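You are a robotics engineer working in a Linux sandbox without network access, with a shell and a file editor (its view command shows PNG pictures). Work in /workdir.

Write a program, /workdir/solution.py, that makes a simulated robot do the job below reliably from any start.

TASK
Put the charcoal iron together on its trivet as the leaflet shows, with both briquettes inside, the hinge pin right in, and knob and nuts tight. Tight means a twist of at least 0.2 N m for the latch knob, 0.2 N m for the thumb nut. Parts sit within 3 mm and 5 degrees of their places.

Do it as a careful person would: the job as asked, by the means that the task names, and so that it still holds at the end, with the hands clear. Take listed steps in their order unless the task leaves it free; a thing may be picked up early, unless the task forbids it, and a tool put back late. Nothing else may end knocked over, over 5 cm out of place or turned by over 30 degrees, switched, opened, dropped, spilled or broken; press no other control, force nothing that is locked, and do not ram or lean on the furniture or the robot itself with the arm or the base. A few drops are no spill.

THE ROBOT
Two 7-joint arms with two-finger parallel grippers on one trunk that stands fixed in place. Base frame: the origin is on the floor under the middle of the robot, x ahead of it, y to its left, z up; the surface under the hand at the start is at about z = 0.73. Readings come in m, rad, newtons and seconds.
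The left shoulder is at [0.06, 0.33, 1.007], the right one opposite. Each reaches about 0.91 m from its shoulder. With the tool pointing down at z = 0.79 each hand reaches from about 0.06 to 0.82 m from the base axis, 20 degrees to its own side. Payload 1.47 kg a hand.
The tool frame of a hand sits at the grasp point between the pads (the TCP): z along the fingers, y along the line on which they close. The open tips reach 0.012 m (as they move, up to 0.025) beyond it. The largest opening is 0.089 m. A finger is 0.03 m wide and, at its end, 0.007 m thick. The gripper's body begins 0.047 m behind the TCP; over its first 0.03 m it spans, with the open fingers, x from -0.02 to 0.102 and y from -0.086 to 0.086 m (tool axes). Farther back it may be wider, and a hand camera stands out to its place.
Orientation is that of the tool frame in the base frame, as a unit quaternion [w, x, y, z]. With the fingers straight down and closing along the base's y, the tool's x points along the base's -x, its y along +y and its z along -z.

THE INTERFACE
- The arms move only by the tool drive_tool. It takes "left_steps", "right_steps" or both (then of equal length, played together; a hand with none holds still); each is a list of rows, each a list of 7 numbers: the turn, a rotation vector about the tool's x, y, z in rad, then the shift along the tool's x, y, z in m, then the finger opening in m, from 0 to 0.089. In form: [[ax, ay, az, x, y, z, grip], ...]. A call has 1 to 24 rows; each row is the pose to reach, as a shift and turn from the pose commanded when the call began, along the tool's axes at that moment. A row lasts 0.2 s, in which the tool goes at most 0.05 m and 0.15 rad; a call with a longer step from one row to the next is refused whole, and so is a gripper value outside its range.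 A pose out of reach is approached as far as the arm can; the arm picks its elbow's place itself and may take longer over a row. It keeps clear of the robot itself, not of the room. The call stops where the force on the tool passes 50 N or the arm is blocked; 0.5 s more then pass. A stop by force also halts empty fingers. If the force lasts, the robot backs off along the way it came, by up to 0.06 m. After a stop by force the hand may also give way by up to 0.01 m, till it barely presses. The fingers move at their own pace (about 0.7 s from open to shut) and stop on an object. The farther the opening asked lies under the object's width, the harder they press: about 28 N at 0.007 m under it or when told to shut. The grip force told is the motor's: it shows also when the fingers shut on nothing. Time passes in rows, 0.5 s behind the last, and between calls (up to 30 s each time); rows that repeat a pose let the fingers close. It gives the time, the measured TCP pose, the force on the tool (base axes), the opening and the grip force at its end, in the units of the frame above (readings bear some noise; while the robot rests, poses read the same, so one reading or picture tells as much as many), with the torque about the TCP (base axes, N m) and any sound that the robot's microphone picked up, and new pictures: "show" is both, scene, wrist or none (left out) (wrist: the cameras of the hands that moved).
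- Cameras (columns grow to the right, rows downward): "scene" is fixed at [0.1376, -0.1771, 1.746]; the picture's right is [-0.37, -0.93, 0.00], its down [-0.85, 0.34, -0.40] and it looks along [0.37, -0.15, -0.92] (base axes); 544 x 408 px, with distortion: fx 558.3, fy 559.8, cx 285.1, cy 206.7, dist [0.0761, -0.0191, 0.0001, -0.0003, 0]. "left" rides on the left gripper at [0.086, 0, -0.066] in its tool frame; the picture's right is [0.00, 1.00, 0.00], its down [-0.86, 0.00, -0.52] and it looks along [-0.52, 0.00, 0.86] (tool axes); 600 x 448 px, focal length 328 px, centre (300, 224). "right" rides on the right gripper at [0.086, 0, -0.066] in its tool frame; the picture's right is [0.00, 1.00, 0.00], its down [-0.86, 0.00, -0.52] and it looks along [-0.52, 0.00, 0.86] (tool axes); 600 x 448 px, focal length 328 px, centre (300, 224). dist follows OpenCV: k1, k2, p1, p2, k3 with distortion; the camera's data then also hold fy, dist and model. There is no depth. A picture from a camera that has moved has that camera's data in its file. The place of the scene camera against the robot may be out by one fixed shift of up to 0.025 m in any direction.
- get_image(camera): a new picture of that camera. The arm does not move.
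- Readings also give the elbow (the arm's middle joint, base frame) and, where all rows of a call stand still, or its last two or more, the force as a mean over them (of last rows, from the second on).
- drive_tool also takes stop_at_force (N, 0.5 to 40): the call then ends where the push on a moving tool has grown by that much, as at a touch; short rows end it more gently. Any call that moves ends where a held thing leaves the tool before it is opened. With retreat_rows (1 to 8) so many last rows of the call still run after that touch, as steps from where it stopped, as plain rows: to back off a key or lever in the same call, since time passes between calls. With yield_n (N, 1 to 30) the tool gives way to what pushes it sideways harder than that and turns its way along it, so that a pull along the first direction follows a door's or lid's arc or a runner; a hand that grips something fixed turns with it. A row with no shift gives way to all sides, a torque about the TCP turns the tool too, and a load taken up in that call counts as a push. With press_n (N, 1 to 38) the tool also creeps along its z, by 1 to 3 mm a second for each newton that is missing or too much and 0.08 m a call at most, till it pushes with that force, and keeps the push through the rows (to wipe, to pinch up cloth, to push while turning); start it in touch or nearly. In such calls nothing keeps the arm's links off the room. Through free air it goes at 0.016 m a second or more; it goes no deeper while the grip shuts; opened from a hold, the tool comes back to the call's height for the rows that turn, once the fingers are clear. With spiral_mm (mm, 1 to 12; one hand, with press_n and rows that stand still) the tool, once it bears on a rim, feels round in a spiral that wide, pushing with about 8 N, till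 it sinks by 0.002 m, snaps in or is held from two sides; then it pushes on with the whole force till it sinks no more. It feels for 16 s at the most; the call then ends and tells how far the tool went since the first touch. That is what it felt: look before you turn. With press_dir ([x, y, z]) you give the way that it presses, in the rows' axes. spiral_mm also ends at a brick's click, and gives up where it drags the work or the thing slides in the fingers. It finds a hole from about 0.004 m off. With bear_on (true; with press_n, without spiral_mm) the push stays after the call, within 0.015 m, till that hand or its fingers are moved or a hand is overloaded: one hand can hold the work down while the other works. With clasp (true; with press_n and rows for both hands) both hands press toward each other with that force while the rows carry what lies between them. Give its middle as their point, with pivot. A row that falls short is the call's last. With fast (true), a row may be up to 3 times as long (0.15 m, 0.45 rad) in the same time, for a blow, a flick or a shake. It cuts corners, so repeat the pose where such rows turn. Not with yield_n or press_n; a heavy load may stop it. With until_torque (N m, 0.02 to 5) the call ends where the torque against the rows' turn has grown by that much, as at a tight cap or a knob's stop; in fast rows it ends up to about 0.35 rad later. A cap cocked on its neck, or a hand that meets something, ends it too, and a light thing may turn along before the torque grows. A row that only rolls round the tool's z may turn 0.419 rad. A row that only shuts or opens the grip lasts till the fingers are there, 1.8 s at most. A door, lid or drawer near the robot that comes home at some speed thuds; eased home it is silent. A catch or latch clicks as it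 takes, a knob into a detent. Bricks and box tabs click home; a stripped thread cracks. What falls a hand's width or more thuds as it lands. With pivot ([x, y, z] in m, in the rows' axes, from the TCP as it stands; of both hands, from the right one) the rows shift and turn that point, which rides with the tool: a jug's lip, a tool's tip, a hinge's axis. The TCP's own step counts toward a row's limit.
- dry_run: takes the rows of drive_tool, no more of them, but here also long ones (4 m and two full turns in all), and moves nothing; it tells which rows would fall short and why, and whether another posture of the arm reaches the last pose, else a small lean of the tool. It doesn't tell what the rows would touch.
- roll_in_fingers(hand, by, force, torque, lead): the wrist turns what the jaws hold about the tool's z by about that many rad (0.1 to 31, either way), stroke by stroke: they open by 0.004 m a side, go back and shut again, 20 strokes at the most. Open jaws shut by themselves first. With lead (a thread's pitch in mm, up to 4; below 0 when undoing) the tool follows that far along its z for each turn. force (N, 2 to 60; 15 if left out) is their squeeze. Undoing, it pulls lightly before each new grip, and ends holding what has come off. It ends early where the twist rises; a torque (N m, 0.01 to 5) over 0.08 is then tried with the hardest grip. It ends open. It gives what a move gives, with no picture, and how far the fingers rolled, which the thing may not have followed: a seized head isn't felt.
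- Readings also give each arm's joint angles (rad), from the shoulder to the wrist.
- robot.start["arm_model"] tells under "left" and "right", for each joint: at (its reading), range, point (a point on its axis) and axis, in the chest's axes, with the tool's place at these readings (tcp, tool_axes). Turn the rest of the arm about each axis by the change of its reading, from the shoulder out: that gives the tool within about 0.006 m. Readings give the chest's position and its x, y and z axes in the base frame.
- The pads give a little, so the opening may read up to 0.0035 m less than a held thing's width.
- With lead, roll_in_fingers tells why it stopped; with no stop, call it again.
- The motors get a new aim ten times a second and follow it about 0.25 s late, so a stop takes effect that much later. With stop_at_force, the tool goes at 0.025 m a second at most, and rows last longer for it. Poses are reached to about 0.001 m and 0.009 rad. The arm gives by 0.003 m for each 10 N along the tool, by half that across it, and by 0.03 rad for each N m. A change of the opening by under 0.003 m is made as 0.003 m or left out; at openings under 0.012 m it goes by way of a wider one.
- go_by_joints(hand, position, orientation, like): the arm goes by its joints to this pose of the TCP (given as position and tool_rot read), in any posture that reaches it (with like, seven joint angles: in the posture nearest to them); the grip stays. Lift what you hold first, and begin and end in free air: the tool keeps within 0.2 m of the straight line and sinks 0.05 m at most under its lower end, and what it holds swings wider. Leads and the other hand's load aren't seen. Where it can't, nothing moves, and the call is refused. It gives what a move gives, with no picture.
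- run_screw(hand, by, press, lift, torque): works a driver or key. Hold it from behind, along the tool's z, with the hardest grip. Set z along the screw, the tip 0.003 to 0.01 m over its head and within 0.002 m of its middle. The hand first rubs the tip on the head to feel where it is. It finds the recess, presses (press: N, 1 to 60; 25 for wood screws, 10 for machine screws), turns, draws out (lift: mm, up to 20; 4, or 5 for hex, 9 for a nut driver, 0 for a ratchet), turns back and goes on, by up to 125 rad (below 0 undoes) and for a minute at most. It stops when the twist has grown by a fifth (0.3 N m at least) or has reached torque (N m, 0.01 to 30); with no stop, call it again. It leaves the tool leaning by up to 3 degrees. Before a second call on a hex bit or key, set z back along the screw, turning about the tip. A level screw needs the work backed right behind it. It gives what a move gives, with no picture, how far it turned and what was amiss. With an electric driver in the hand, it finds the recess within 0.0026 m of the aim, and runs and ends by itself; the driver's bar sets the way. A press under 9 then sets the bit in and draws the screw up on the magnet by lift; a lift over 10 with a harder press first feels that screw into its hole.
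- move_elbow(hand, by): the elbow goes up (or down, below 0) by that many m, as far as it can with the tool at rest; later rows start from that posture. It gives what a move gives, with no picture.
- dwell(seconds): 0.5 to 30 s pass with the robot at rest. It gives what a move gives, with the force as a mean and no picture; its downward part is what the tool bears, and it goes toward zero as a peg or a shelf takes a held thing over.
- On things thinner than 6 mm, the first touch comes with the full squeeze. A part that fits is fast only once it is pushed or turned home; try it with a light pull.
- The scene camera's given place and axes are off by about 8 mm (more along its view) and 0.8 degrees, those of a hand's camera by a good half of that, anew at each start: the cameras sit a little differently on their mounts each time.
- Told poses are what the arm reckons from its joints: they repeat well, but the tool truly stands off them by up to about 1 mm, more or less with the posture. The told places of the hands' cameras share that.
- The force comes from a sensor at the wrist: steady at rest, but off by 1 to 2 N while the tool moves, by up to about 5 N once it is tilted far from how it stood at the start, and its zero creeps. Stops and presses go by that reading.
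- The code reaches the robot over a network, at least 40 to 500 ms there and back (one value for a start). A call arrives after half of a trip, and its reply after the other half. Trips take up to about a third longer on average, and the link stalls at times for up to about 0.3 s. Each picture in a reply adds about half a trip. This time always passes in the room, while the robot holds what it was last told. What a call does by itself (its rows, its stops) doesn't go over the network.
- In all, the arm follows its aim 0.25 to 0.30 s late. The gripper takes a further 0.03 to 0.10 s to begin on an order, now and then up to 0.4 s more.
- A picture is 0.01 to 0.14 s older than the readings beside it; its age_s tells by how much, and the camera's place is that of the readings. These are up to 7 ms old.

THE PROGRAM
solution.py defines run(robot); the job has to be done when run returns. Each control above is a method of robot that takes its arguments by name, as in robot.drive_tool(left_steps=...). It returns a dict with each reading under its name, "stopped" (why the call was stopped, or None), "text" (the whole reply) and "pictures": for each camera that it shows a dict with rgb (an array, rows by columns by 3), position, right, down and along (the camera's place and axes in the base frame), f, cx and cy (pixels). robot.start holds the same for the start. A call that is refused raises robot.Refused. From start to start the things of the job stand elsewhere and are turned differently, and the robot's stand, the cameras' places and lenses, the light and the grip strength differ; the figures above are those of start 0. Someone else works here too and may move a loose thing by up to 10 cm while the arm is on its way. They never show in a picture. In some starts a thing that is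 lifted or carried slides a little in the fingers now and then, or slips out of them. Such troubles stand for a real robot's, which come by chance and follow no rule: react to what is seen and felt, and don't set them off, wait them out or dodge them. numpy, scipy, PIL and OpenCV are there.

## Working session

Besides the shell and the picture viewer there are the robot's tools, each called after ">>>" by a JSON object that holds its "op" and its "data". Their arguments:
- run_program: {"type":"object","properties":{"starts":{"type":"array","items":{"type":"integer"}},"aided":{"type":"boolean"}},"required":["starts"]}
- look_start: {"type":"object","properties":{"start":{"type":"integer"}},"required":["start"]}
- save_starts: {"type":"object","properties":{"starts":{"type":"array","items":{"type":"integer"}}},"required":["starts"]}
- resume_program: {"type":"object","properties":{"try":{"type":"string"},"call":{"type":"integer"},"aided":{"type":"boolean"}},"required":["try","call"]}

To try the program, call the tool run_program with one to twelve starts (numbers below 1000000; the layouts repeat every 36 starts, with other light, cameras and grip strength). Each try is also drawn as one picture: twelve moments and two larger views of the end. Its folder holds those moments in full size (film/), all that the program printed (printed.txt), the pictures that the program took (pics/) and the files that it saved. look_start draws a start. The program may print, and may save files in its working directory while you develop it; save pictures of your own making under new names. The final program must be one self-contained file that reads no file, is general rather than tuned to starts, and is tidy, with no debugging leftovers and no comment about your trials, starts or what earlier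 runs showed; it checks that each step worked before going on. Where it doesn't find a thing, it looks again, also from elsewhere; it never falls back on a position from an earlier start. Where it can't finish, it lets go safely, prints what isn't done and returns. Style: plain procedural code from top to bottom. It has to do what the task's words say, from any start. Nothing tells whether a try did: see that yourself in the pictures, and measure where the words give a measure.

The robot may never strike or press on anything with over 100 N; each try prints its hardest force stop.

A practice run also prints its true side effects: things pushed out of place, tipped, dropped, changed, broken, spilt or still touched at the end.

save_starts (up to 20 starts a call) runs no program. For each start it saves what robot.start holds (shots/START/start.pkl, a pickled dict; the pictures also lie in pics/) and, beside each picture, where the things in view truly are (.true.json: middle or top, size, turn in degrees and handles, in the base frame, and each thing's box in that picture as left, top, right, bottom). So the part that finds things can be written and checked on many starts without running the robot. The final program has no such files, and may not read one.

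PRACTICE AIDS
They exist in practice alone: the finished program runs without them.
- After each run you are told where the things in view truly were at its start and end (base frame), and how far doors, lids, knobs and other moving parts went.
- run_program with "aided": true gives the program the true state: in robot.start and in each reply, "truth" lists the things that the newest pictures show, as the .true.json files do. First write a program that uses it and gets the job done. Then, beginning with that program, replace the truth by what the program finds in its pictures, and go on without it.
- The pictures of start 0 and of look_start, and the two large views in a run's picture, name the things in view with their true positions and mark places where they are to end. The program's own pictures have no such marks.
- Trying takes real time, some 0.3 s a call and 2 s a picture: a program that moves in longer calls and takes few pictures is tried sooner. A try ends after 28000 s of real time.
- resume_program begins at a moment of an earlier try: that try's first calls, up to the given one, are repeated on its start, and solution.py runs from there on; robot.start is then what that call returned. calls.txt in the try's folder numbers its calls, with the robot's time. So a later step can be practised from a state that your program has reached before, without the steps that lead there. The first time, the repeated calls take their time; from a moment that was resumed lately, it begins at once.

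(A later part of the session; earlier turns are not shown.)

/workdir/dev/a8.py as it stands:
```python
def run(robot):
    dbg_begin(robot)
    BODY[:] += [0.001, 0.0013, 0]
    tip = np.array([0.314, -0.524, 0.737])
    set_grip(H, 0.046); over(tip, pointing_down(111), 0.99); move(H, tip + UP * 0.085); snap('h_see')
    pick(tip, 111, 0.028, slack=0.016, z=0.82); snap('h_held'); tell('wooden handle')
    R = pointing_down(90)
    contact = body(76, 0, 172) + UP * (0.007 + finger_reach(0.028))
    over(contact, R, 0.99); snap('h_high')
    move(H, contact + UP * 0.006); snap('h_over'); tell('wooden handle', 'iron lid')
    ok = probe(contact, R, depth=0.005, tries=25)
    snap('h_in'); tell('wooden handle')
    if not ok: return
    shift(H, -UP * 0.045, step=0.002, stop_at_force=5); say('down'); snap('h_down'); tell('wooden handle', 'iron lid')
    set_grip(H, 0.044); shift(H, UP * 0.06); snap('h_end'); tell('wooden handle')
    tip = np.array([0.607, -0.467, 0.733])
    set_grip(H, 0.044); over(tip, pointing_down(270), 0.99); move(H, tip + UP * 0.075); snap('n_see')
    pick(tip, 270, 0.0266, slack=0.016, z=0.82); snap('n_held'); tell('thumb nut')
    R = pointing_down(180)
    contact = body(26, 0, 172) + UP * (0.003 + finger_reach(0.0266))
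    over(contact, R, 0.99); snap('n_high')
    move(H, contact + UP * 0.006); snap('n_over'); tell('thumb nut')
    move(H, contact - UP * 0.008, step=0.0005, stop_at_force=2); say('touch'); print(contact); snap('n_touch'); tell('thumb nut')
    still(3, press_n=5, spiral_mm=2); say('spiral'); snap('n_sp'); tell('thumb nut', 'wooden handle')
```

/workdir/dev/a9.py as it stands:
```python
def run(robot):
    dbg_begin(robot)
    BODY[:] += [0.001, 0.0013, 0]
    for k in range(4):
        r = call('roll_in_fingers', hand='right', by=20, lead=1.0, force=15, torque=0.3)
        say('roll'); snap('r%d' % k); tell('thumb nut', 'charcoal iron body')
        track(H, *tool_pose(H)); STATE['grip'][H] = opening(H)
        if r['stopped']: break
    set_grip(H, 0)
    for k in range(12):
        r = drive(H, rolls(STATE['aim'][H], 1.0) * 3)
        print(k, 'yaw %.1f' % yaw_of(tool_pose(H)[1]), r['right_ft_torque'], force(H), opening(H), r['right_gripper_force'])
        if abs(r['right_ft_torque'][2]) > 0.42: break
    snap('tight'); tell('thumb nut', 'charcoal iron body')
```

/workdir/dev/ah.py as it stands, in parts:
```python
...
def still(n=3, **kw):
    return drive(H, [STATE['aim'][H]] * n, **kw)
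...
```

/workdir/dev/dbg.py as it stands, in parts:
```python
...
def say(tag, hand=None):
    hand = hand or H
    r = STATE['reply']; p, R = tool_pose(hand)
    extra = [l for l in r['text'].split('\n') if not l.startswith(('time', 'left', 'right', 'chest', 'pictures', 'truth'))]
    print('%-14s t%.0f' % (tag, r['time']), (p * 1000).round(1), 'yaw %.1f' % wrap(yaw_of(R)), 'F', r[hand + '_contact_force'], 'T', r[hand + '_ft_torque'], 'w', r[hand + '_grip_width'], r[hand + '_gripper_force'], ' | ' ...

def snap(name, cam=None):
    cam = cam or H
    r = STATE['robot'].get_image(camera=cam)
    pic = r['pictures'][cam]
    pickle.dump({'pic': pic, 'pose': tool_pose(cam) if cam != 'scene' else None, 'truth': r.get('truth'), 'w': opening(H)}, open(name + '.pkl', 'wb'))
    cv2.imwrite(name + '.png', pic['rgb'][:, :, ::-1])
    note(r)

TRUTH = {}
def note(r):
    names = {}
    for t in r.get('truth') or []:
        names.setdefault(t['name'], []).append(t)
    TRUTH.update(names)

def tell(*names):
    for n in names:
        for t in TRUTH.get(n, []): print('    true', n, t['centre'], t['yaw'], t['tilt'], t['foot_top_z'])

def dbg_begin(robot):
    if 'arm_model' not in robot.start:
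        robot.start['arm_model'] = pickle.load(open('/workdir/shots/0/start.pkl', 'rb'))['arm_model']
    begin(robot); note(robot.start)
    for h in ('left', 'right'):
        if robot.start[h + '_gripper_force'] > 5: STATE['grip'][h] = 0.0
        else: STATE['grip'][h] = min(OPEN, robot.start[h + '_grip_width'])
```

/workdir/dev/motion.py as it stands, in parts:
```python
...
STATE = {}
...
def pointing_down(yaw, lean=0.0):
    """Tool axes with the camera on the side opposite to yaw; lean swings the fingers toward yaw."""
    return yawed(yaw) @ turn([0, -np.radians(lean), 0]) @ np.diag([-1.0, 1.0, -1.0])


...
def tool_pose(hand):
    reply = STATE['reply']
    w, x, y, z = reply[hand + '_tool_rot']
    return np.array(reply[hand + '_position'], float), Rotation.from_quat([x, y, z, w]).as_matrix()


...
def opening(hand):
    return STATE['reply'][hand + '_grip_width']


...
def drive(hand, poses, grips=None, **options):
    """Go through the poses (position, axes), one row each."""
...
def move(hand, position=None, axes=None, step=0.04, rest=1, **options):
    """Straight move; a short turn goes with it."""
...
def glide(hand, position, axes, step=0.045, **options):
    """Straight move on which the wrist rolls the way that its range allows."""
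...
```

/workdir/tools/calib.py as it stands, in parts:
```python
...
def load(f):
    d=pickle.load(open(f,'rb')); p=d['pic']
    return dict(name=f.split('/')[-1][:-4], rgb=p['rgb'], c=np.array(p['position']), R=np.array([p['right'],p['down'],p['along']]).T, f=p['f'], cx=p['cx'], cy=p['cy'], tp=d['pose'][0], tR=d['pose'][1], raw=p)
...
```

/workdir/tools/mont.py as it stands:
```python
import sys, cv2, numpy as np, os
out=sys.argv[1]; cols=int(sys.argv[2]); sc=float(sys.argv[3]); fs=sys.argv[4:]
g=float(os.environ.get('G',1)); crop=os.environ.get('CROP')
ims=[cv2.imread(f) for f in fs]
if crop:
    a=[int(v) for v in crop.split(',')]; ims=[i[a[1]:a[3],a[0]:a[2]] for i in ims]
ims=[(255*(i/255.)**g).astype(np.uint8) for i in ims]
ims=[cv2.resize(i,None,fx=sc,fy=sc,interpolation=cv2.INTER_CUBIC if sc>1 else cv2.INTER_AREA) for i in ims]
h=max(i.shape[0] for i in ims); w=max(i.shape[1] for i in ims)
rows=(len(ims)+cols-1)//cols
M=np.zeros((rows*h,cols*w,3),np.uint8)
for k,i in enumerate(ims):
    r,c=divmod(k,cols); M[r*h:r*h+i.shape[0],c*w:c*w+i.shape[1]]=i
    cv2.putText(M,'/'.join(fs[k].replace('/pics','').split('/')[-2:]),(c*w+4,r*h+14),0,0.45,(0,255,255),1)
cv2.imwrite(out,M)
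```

>>> {"op": "resume_program", "data": {"try": "runs/019_start0", "call": 330, "aided": true}}

```text
start 0: the program ran to its end; ended at 620 s after 16 calls; force stops 0; side effects: none; picture: runs/020_start0/film.png
truly, at the start (base frame, m): fire grate middle [0.538, -0.069, 0.754], turned 160.0 degrees; charcoal briquette middle [0.38, -0.081, 0.748], turned -132.0 degrees; charcoal briquette middle [0.334, -0.291, 0.748], turned 91.0 degrees; iron lid middle [0.591, -0.316, 0.783], turned 87.0 degrees; hinge pin middle [0.488, -0.57, 0.746], turned -90.0 degrees; handle pillar middle [0.383, -0.324, 0.758], turned 15.0 degrees; handle pillar middle [0.345, -0.422, 0.758], turned 32.0 degrees; wooden handle middle [0.314, -0.525, 0.743], turned 111.0 degrees; latch knob middle [0.579, -0.607, 0.745], turned -10.0 degrees; thumb nut middle [0.607, -0.468, 0.737], turned 101.0 degrees; thumb nut middle [0.625, -0.519, 0.737], turned 146.0 degrees; charcoal iron body middle [0.46, -0.293, 0.791], turned -90.0 degrees; pressure screw middle [0.505, 0.065, 0.767], turned -90.0 degrees; wing nut middle [0.435, 0.095, 0.749], turned -90.0 degrees; spacer tube middle [0.58, 0.05, 0.764], turned -90.0 degrees; crank middle [0.322, 0.13, 0.741], turned 0.0 degrees
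truly, at the end (base frame, m): iron lid middle [0.461, -0.293, 0.866], turned -90.0 degrees; hinge pin middle [0.453, -0.194, 0.822], turned -90.0 degrees; handle pillar middle [0.46, -0.33, 0.852], turned 113.0 degrees; handle pillar middle [0.461, -0.231, 0.852], turned 35.0 degrees; wooden handle middle [0.461, -0.28, 0.893], turned 90.0 degrees; latch knob middle [0.461, -0.376, 0.839], turned 170.0 degrees; thumb nut middle [0.536, -0.355, 0.737], turned 64.0 degrees; charcoal iron body middle [0.461, -0.293, 0.791], turned -90.0 degrees; upper roller middle [0.324, 0.44, 0.759], turned -180.0 degrees; lower roller middle [0.404, 0.426, 0.759], turned -180.0 degrees; leaflet middle [0.809, -0.156, 0.863], turned -87.0 degrees; wing nut middle [0.435, 0.18, 0.749], turned -90.0 degrees; thick washer middle [0.515, 0.195, 0.749], turned -90.0 degrees; crank middle [0.322, 0.13, 0.741], turned 0.0 degrees; spacer tube middle [0.58, 0.05, 0.764], turned -90.0 degrees; pressure screw middle [0.505, 0.065, 0.767], turned -90.0 degrees
roll           t602 [ 521.8 -328.   860.8] yaw -142.4 F [-0.4, -0.3, -0.1] T [0.05, -0.05, -0.01] w 0.0 21.0 fingers rolled: 0.0 | strokes: 0 | stopped: the jaws are shut, and hold nothing
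    true thumb nut [0.536, -0.355, 0.737] 64.0 0 [0.73, 0.744]
    true thumb nut [0.625, -0.519, 0.737] 146.0 0 [0.73, 0.744]
    true charcoal iron body [0.461, -0.293, 0.791] -90.0 0 [0.747, 0.836]
0 yaw -143.5 [0.05, -0.08, -0.01] [-0.6 -0.2  0. ] 0.0 21.4
1 yaw -144.5 [0.03, -0.06, -0.01] [-0.4 -0.1  0.1] 0.0 21.6
2 yaw -145.4 [0.05, -0.06, -0.01] [-0.4 -0.2  0.2] 0.0 21.1
3 yaw -146.5 [0.05, -0.07, -0.01] [-0.4 -0.2  0.2] 0.0 21.6
4 yaw -147.5 [0.02, -0.08, -0.01] [-0.6 -0.1  0.1] 0.0 21.0
5 yaw -148.5 [0.05, -0.08, -0.01] [-0.5 -0.3  0.2] 0.0 21.4
6 yaw -149.5 [0.03, -0.08, -0.01] [-0.5 -0.1  0.3] 0.0 21.1
7 yaw -150.5 [0.06, -0.1, -0.01] [-0.6 -0.3  0.3] 0.0 21.9
8 yaw -151.5 [0.06, -0.1, -0.01] [-0.6 -0.3  0.2] 0.0 21.1
9 yaw -152.5 [0.03, -0.1, 0.0] [-0.6 -0.1  0.2] 0.0 20.9
10 yaw -153.5 [0.03, -0.12, -0.01] [-0.8 -0.1  0.3] 0.0 21.2
11 yaw -154.5 [0.02, -0.05, -0.01] [-0.3  0.   0.3] 0.0 21.2
    true thumb nut [0.536, -0.355, 0.737] 64.0 0 [0.73, 0.744]
    true charcoal iron body [0.461, -0.293, 0.791] -90.0 0 [0.747, 0.836]
```

View /workdir/runs/020_start0/film.png

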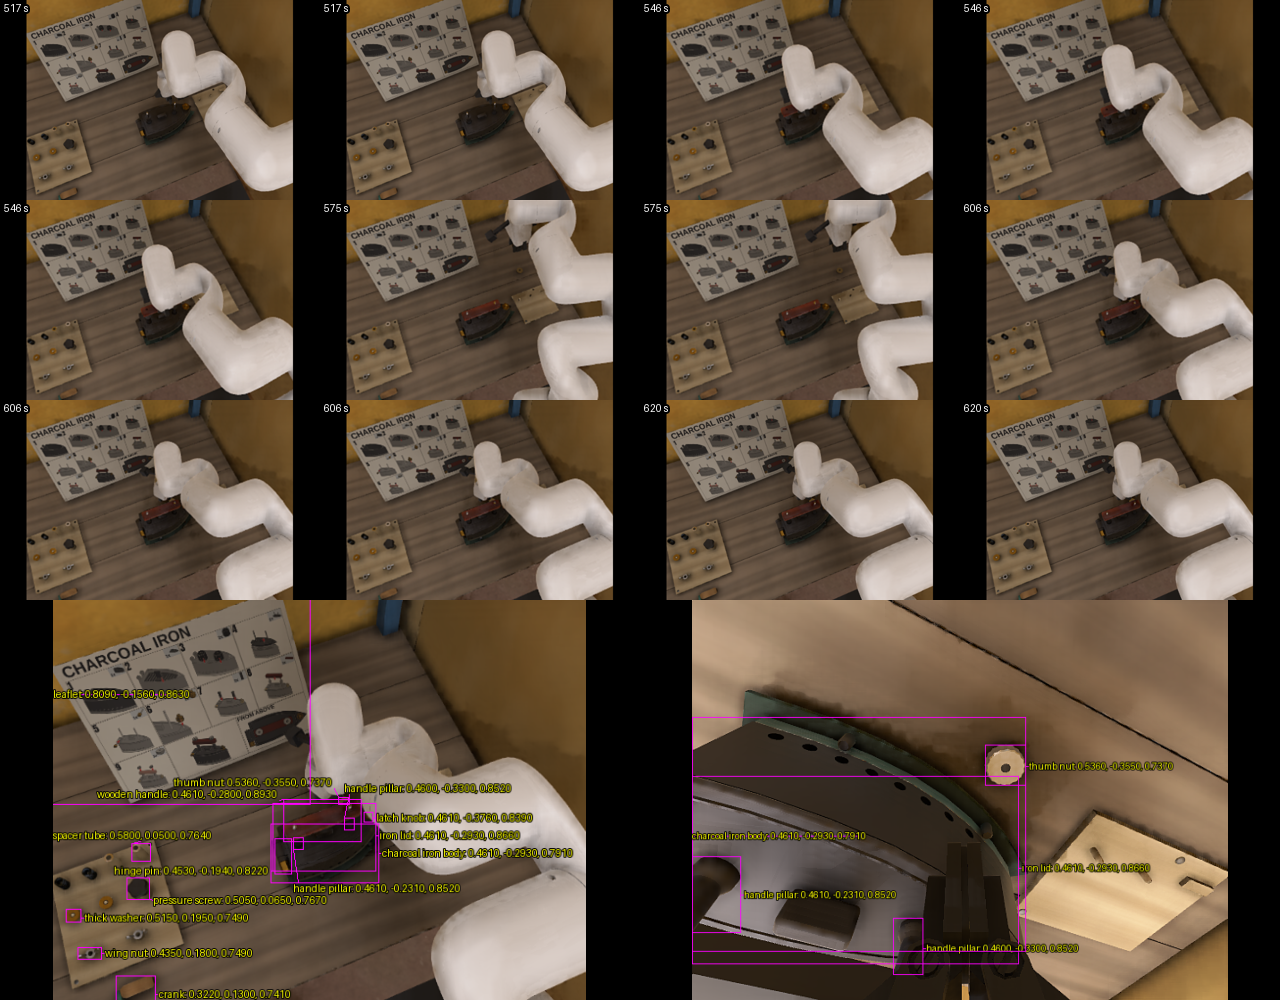

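```bash
cd /workdir && diff <(sed -n 280,332p runs/019_start0/calls.txt) <(sed -n 280,332p runs/020_start0/calls.txt) | head -60
```

```text
23,51c23,53
< 302 548.1 s drive_tool
< 303 548.3 s get_image
< 304 550.6 s drive_tool
< 305 550.9 s get_image
< 306 552.7 s drive_tool
< 307 554.1 s drive_tool
< 308 554.3 s get_image
< 309 555.7 s drive_tool
< 310 561.3 s drive_tool
< 311 563.2 s drive_tool
< 312 563.4 s get_image
< 313 564.9 s drive_tool
< 314 566.0 s drive_tool
< 315 567.1 s drive_tool
< 316 568.3 s drive_tool
< 317 570.8 s drive_tool
< 318 572.5 s drive_tool
< 319 574.1 s drive_tool
< 320 574.3 s get_image
< 321 576.6 s drive_tool
< 322 579.9 s drive_tool
< 323 580.1 s get_image
< 324 581.4 s drive_tool
< 325 581.6 s get_image
< 326 587.2 s drive_tool
< 327 588.9 s drive_tool
< 328 589.1 s get_image
< 329 595.5 s drive_tool
< 330 595.7 s get_image
---
> 302 545.6 s drive_tool
> 303 545.8 s get_image
> 304 548.8 s drive_tool
> 305 549.0 s get_image
> 306 550.8 s drive_tool
> 307 552.2 s drive_tool
> 308 552.4 s get_image
> 309 553.8 s drive_tool
> 310 559.4 s drive_tool
> 311 561.5 s drive_tool
> 312 561.7 s get_image
> 313 563.1 s drive_tool
> 314 564.3 s drive_tool
> 315 565.4 s drive_tool
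> 316 566.5 s drive_tool
> 317 569.1 s drive_tool
> 318 570.6 s drive_tool
> 319 572.1 s drive_tool
> 320 572.4 s get_image
> 321 574.6 s drive_tool
> 322 576.8 s drive_tool
> 323 577.0 s get_image
> 324 578.2 s drive_tool
> 325 578.5 s get_image
> 326 584.1 s drive_tool
> 327 586.0 s drive_tool
> 328 586.2 s get_image
> 329 599.1 s drive_tool
> 330 599.3 s get_image
```

```bash
cd /workdir
python3 - <<'EOF'
a=open('dev/a8.py').read()
a=a.replace("    still(3, press_n=5, spiral_mm=2); say('spiral'); snap('n_sp'); tell('thumb nut', 'wooden handle')\n","")
b=open('dev/a9.py').read().split('\n',3)[3]
open('dev/a10.py','w').write(a+b)
EOF
cat dev/motion.py dev/dbg.py dev/ah.py dev/a10.py > solution.py
```

```text
(no output)
```

>>> {"op": "resume_program", "data": {"try": "runs/018_start0", "call": 283, "aided": true}}

```text
start 0: the program ran to its end; ended at 780 s after 68 calls; force stops 0; side effects: ci nut0 is still touched; picture: runs/021_start0/film.png
truly, at the start (base frame, m): fire grate middle [0.538, -0.069, 0.754], turned 160.0 degrees; charcoal briquette middle [0.38, -0.081, 0.748], turned -132.0 degrees; charcoal briquette middle [0.334, -0.291, 0.748], turned 91.0 degrees; iron lid middle [0.591, -0.316, 0.783], turned 87.0 degrees; hinge pin middle [0.488, -0.57, 0.746], turned -90.0 degrees; handle pillar middle [0.383, -0.324, 0.758], turned 15.0 degrees; handle pillar middle [0.345, -0.422, 0.758], turned 32.0 degrees; wooden handle middle [0.314, -0.525, 0.743], turned 111.0 degrees; latch knob middle [0.579, -0.607, 0.745], turned -10.0 degrees; thumb nut middle [0.607, -0.468, 0.737], turned 101.0 degrees; thumb nut middle [0.625, -0.519, 0.737], turned 146.0 degrees; charcoal iron body middle [0.46, -0.293, 0.791],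 turned -90.0 degrees; pressure screw middle [0.505, 0.065, 0.767], turned -90.0 degrees; wing nut middle [0.435, 0.095, 0.749], turned -90.0 degrees; spacer tube middle [0.58, 0.05, 0.764], turned -90.0 degrees; crank middle [0.322, 0.13, 0.741], turned 0.0 degrees
truly, at the end (base frame, m): iron lid middle [0.461, -0.293, 0.866], turned -90.0 degrees; hinge pin middle [0.453, -0.194, 0.822], turned -90.0 degrees; handle pillar middle [0.46, -0.33, 0.852], turned 113.0 degrees; handle pillar middle [0.461, -0.23, 0.852], turned 35.0 degrees; wooden handle middle [0.461, -0.281, 0.893], turned 90.0 degrees; thumb nut middle [0.461, -0.23, 0.913], turned -147.0 degrees; thumb nut middle [0.625, -0.519, 0.737], turned 146.0 degrees; charcoal iron body middle [0.461, -0.292, 0.791], turned -90.0 degrees; upper roller middle [0.324, 0.44, 0.759], turned -180.0 degrees; lower roller middle [0.404, 0.426, 0.759], turned -180.0 degrees; pressure screw middle [0.505, 0.065, 0.767], turned -90.0 degrees; spacer tube middle [0.58, 0.05, 0.764], turned -90.0 degrees; wing nut middle [0.435, 0.18, 0.749], turned -90.0 degrees; leaflet middle [0.809, -0.156, 0.863], turned -87.0 degrees; thick washer middle [0.515, 0.195, 0.749], turned -90.0 degrees; wing nut middle [0.435, 0.095, 0.749], turned -90.0 degrees
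 -0.1, -0.2] T [0.04, -0.04, -0.01] w 0.026 27.6 
lifted         t580 [ 607.4 -466.5  788.2] yaw -89.8 F [-0.5, 0.0, -0.6] T [0.02, -0.07, -0.01] w 0.026 27.8 
    true thumb nut [0.607, -0.468, 0.768] 101.0 0 [0.76, 0.775]
    true thumb nut [0.625, -0.519, 0.737] 146.0 0 [0.73, 0.744]
    true thumb nut [0.46, -0.23, 0.933] 11.0 0 [0.926, 0.94]
touch          t592 [ 461.1 -229.8  945.4] yaw -179.9 F [-0.1, -0.3, -0.6] T [0.05, -0.09, -0.01] w 0.026 27.8 stopped in row 19 (right hand): the force on the tool changed by as much as was asked; the commanded pose now lies on the row's line, as far along as the tool got
[ 0.461      -0.2292      0.94683165]
    true thumb nut [0.461, -0.23, 0.925] 11.0 0 [0.918, 0.932]
roll           t654 [ 460.3 -229.4  943.7] yaw 30.1 F [-0.5, -0.5, 0.3] T [0.09, -0.07, -0.01] w 0.0387 0.1 fingers rolled: 18.326 | strokes: 7
    true thumb nut [0.461, -0.23, 0.916] 46.0 0 [0.909, 0.923]
    true charcoal iron body [0.461, -0.292, 0.791] -90.0 0 [0.747, 0.836]
roll           t714 [ 460.4 -229.8  941.5] yaw 39.6 F [-0.2, -0.1, 0.6] T [0.04, -0.03, -0.01] w 0.0387 0.1 fingers rolled: 15.533 | strokes: 6
    true thumb nut [0.461, -0.23, 0.914] -125.0 0 [0.907, 0.921]
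    true charcoal iron body [0.461, -0.292, 0.791] -90.0 0 [0.747, 0.836]
roll           t762 [ 460.7 -229.1  940.3] yaw 110.4 F [-0.3, -0.1, 0.7] T [0.04, -0.03, -0.02] w 0.0387 0.0 fingers rolled: 8.081 | strokes: 5 | stopped: the twist at the wrist rose to the torque asked for
    true thumb nut [0.461, -0.23, 0.913] -143.0 0 [0.906, 0.92]
    true charcoal iron body [0.461, -0.292, 0.791] -90.0 0 [0.747, 0.836]
0 yaw -250.2 [0.02, -0.03, 0.18] [-0.5  0.2  0.6] 0.026 28.1
1 yaw -251.0 [0.04, -0.05, 0.21] [-0.4  0.   0.8] 0.026 27.4
2 yaw -252.0 [-0.01, -0.03, 0.24] [-0.8  0.   1. ] 0.026 27.6
3 yaw -252.9 [0.01, -0.07, 0.25] [0.  0.2 0.7] 0.026 28.5
4 yaw -254.2 [0.04, -0.07, 0.26] [-0.6 -0.1  1. ] 0.026 28.2
5 yaw -255.0 [0.05, 0.0, 0.27] [0.2 0.  0.5] 0.026 27.9
6 yaw -256.0 [0.0, -0.04, 0.23] [-0.3  0.2  0.7] 0.026 28.1
7 yaw -257.2 [0.04, -0.07, 0.22] [-0.3  0.1  0.6] 0.0264 27.6
8 yaw -258.1 [0.05, -0.07, 0.22] [-0.4  0.   0.5] 0.0264 28.5
9 yaw -259.1 [0.06, -0.08, 0.2] [-0.6 -0.1  0.8] 0.0264 27.6
10 yaw -260.0 [0.07, -0.08, 0.21] [-0.7 -0.3  1. ] 0.0264 28.1
11 yaw -261.1 [0.07, -0.03, 0.2] [-0.1 -0.1  0.5] 0.0264 27.6
    true thumb nut [0.461, -0.23, 0.913] -147.0 0 [0.906, 0.92]
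    true charcoal iron body [0.461, -0.292, 0.791] -90.0 0 [0.747, 0.836]
```

```bash
cd /workdir
python3 - <<'EOF'
import pickle, json, glob, numpy as np
for s in range(12):
    d=pickle.load(open(f'shots/{s}/start.pkl','rb'))
    p=d['pictures']['right']
    print(s, {k:(np.round(v,4).tolist() if k not in('rgb','model') else '') for k,v in p.items() if k not in ('rgb','position','right','down','along')}, p['rgb'].shape, d['right_position'], d['left_position'], d['chest position'])
sz={}
for f in sorted(glob.glob('shots/*/pics/*.true.json')):
    j=json.load(open(f))
    for t in (j if isinstance(j,list) else j.get('things',j)):
        sz.setdefault(t['name'],set()).add(tuple(t.get('size',())))
for k,v in sz.items(): print(k,v)
for s in range(12):
    L={}
    for f in glob.glob(f'shots/{s}/pics/*.true.json'):
        j=json.load(open(f))
        for t in (j if isinstance(j,list) else j.get('things',j)):
            if t['name'] in('leaflet','charcoal iron body'): L[t['name']]=t
    b=np.array(L['charcoal iron body']['centre'])
    l=L.get('leaflet')
    print(s,b, l and ((np.array(l['centre'])-b).round(3), l['yaw'], l['tilt'], l['foot_top_z']))
EOF
G=0.8 python3 tools/mont.py tmp/m.png 4 0.6 $(for s in 0 1 2 3 4 5 6 7 8 9 10 11; do ls shots/$s/pics/*scene.png; done)
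```

```text
0 {'f': 328.3, 'cx': 300.0, 'cy': 224.0, 'age_s': 0.03} (448, 600, 3) [0.2816, -0.4257, 1.0103] [0.3889, -0.0459, 1.0906] [0.0002, -0.0001, 1.0072]
1 {'f': 328.3, 'cx': 300.0, 'cy': 224.0, 'age_s': 0.029} (448, 600, 3) [0.4167, -0.5207, 1.0515] [0.3868, -0.0622, 1.1065] [0.0, 0.0, 1.0071]
2 {'f': 328.3, 'cx': 300.0, 'cy': 224.0, 'age_s': 0.033} (448, 600, 3) [0.2577, -0.3842, 1.0986] [0.3899, -0.0378, 1.0951] [-0.0, -0.0001, 1.0072]
3 {'f': 328.3, 'cx': 300.0, 'cy': 224.0, 'age_s': 0.038} (448, 600, 3) [0.4242, -0.4799, 1.0896] [0.3891, -0.0421, 1.082] [0.0, -0.0001, 1.007]
4 {'f': 328.3, 'cx': 300.0, 'cy': 224.0, 'age_s': 0.095} (448, 600, 3) [0.388, -0.5089, 1.1093] [0.3906, -0.0289, 1.0868] [0.0001, -0.0, 1.0071]
5 {'f': 328.3, 'cx': 300.0, 'cy': 224.0, 'age_s': 0.092} (448, 600, 3) [0.3321, -0.3883, 1.0081] [0.4629, 0.0061, 1.0746] [-0.0001, -0.0001, 1.0071]
6 {'f': 328.3, 'cx': 300.0, 'cy': 224.0, 'age_s': 0.037} (448, 600, 3) [0.4122, -0.4904, 1.0798] [0.3897, -0.031, 1.0848] [0.0, -0.0001, 1.0071]
7 {'f': 328.3, 'cx': 300.0, 'cy': 224.0, 'age_s': 0.038} (448, 600, 3) [0.4266, -0.4605, 1.0582] [0.456, -0.0802, 1.0227] [0.0001, -0.0001, 1.0069]
8 {'f': 328.3, 'cx': 300.0, 'cy': 224.0, 'age_s': 0.033} (448, 600, 3) [0.3312, -0.4995, 1.0358] [0.388, -0.0522, 1.0551] [0.0001, 0.0, 1.007]
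9 {'f': 328.3, 'cx': 300.0, 'cy': 224.0, 'age_s': 0.029} (448, 600, 3) [0.3551, -0.5385, 1.1117] [0.4624, 0.0001, 1.0296] [0.0001, 0.0001, 1.0069]
10 {'f': 328.3, 'cx': 300.0, 'cy': 224.0, 'age_s': 0.025} (448, 600, 3) [0.4188, -0.5027, 1.1098] [0.4558, -0.0821, 1.0116] [0.0002, -0.0001, 1.0068]
11 {'f': 328.3, 'cx': 300.0, 'cy': 224.0, 'age_s': 0.034} (448, 600, 3) [0.3983, -0.5024, 1.0748] [0.455, -0.081, 1.0373] [0.0, 0.0, 1.007]
fire grate {(0.148, 0.082, 0.048)}
charcoal briquette {(0.035, 0.04, 0.036)}
iron lid {(0.215, 0.096, 0.106)}
hinge pin {(0.018, 0.016, 0.065)}
handle pillar {(0.018, 0.018, 0.056)}
wooden handle {(0.136, 0.028, 0.026)}
latch knob {(0.027, 0.027, 0.031)}
thumb nut {(0.027, 0.027, 0.014)}
charcoal iron body {(0.215, 0.096, 0.089)}
pressure screw {(0.038, 0.038, 0.053)}
wing nut {(0.04, 0.017, 0.022)}
spacer tube {(0.017, 0.017, 0.053)}
crank {(0.076, 0.022, 0.08)}
thick washer {(0.024, 0.024, 0.004)}
coil spring {(0.017, 0.017, 0.03)}
0 [ 0.46  -0.293  0.791] None
1 [ 0.51  -0.243  0.791] None
2 [ 0.51  -0.243  0.791] None
3 [ 0.46  -0.243  0.791] None
4 [ 0.51  -0.243  0.791] None
5 [ 0.61  -0.243  0.791] None
6 [ 0.46  -0.293  0.791] None
7 [ 0.56  -0.343  0.791] None
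8 [ 0.51  -0.293  0.791] NoneTraceback (most recent call last):
  File "<stdin>", line 18, in <module>
KeyError: 'charcoal iron body'
```

View /workdir/tmp/m.png

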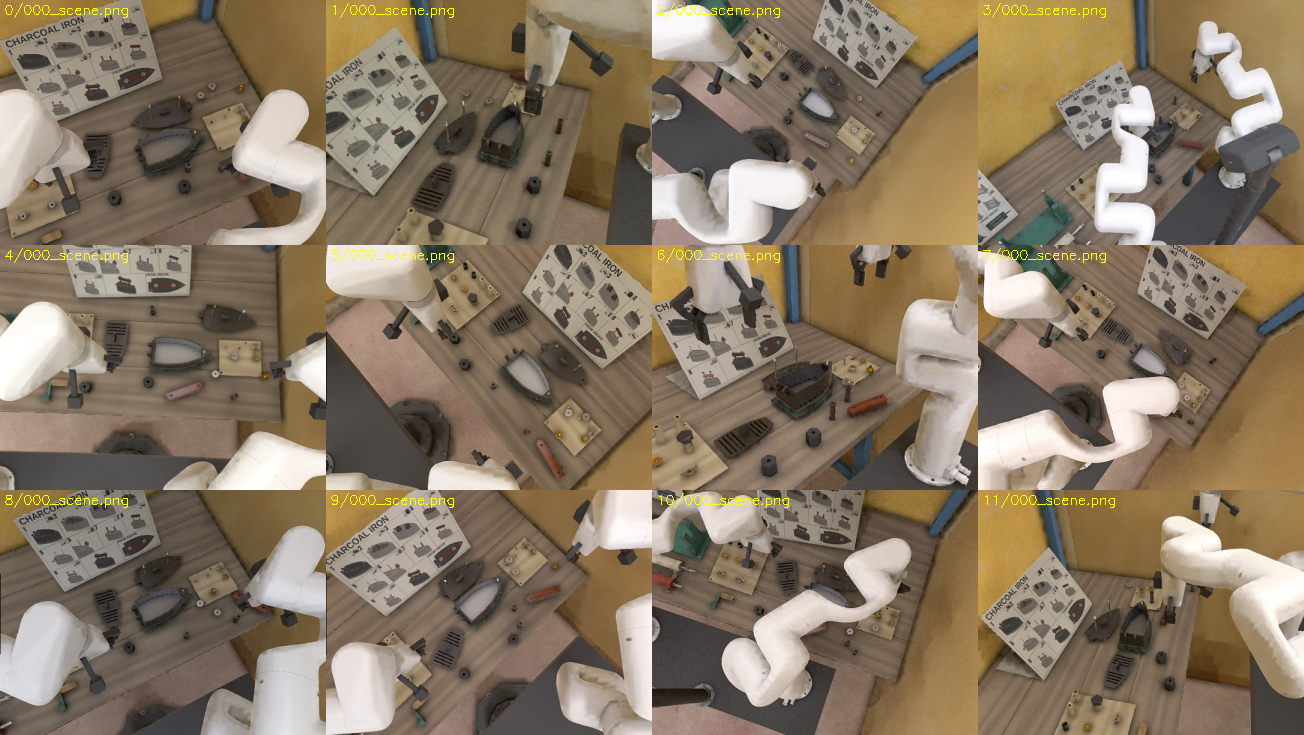

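```bash
cd /workdir && df -h . | tail -1; cat > dev/c1.py <<'EOF'
LOG = []
def shot(tag):
    r = STATE['robot'].get_image(camera='right')
    pic = dict(r['pictures']['right']); pic['rgb'] = cv2.imencode('.png', pic['rgb'])[1]
    LOG.append(dict(tag=tag, pic=pic, pose=tool_pose('right'), w=opening('right'), truth=r.get('truth')))
    note(r)
def run(robot):
    dbg_begin(robot)
    move('left', [0.35, 0.35, 1.10])
    R = pointing_down(180, -31)
    k = 0
    for j, y in enumerate((-0.46, -0.29, -0.12, 0.05)):
        for x in (0.32, 0.46, 0.60)[::1 if j % 2 == 0 else -1]:
            STATE['grip'][H] = (0.089, 0.06, 0.03)[k % 3]; k += 1
            move(H, [x, y, 0.97], R, rest=3); shot('survey')
    b = np.array(TRUTH['charcoal iron body'][0]['centre'])
    STATE['grip'][H] = 0.04
    for yaw, lean, z, back in ((180, 0, 0.93, 0), (90, 0, 0.93, 0), (270, 0, 0.93, 0), (180, -31, 0.90, 0.04)):
        p = np.array([b[0] - back, b[1], z])
        glide(H, p, pointing_down(yaw, lean)); drive(H, [STATE['aim'][H]] * 2); shot('body')
    for name in ('fire grate', 'charcoal briquette', 'iron lid', 'hinge pin', 'latch knob', 'handle pillar', 'wooden handle', 'thumb nut'):
        seen = []
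        for s in LOG:
            for t in s['truth']:
                if t['name'] == name and all(np.linalg.norm(np.array(t['centre']) - c) > 0.005 for c in seen): seen.append(np.array(t['centre']))
        for c in seen:
            glide(H, np.array([c[0], c[1], 0.89]), pointing_down(270 if c[1] < -0.25 else 180)); drive(H, [STATE['aim'][H]] * 2); shot(name)
    pickle.dump(LOG, open('log.pkl', 'wb'))
EOF
cat dev/motion.py dev/dbg.py dev/c1.py > solution.py
```

```text
/dev/vda        252G  1.8G   80G   3% /
```

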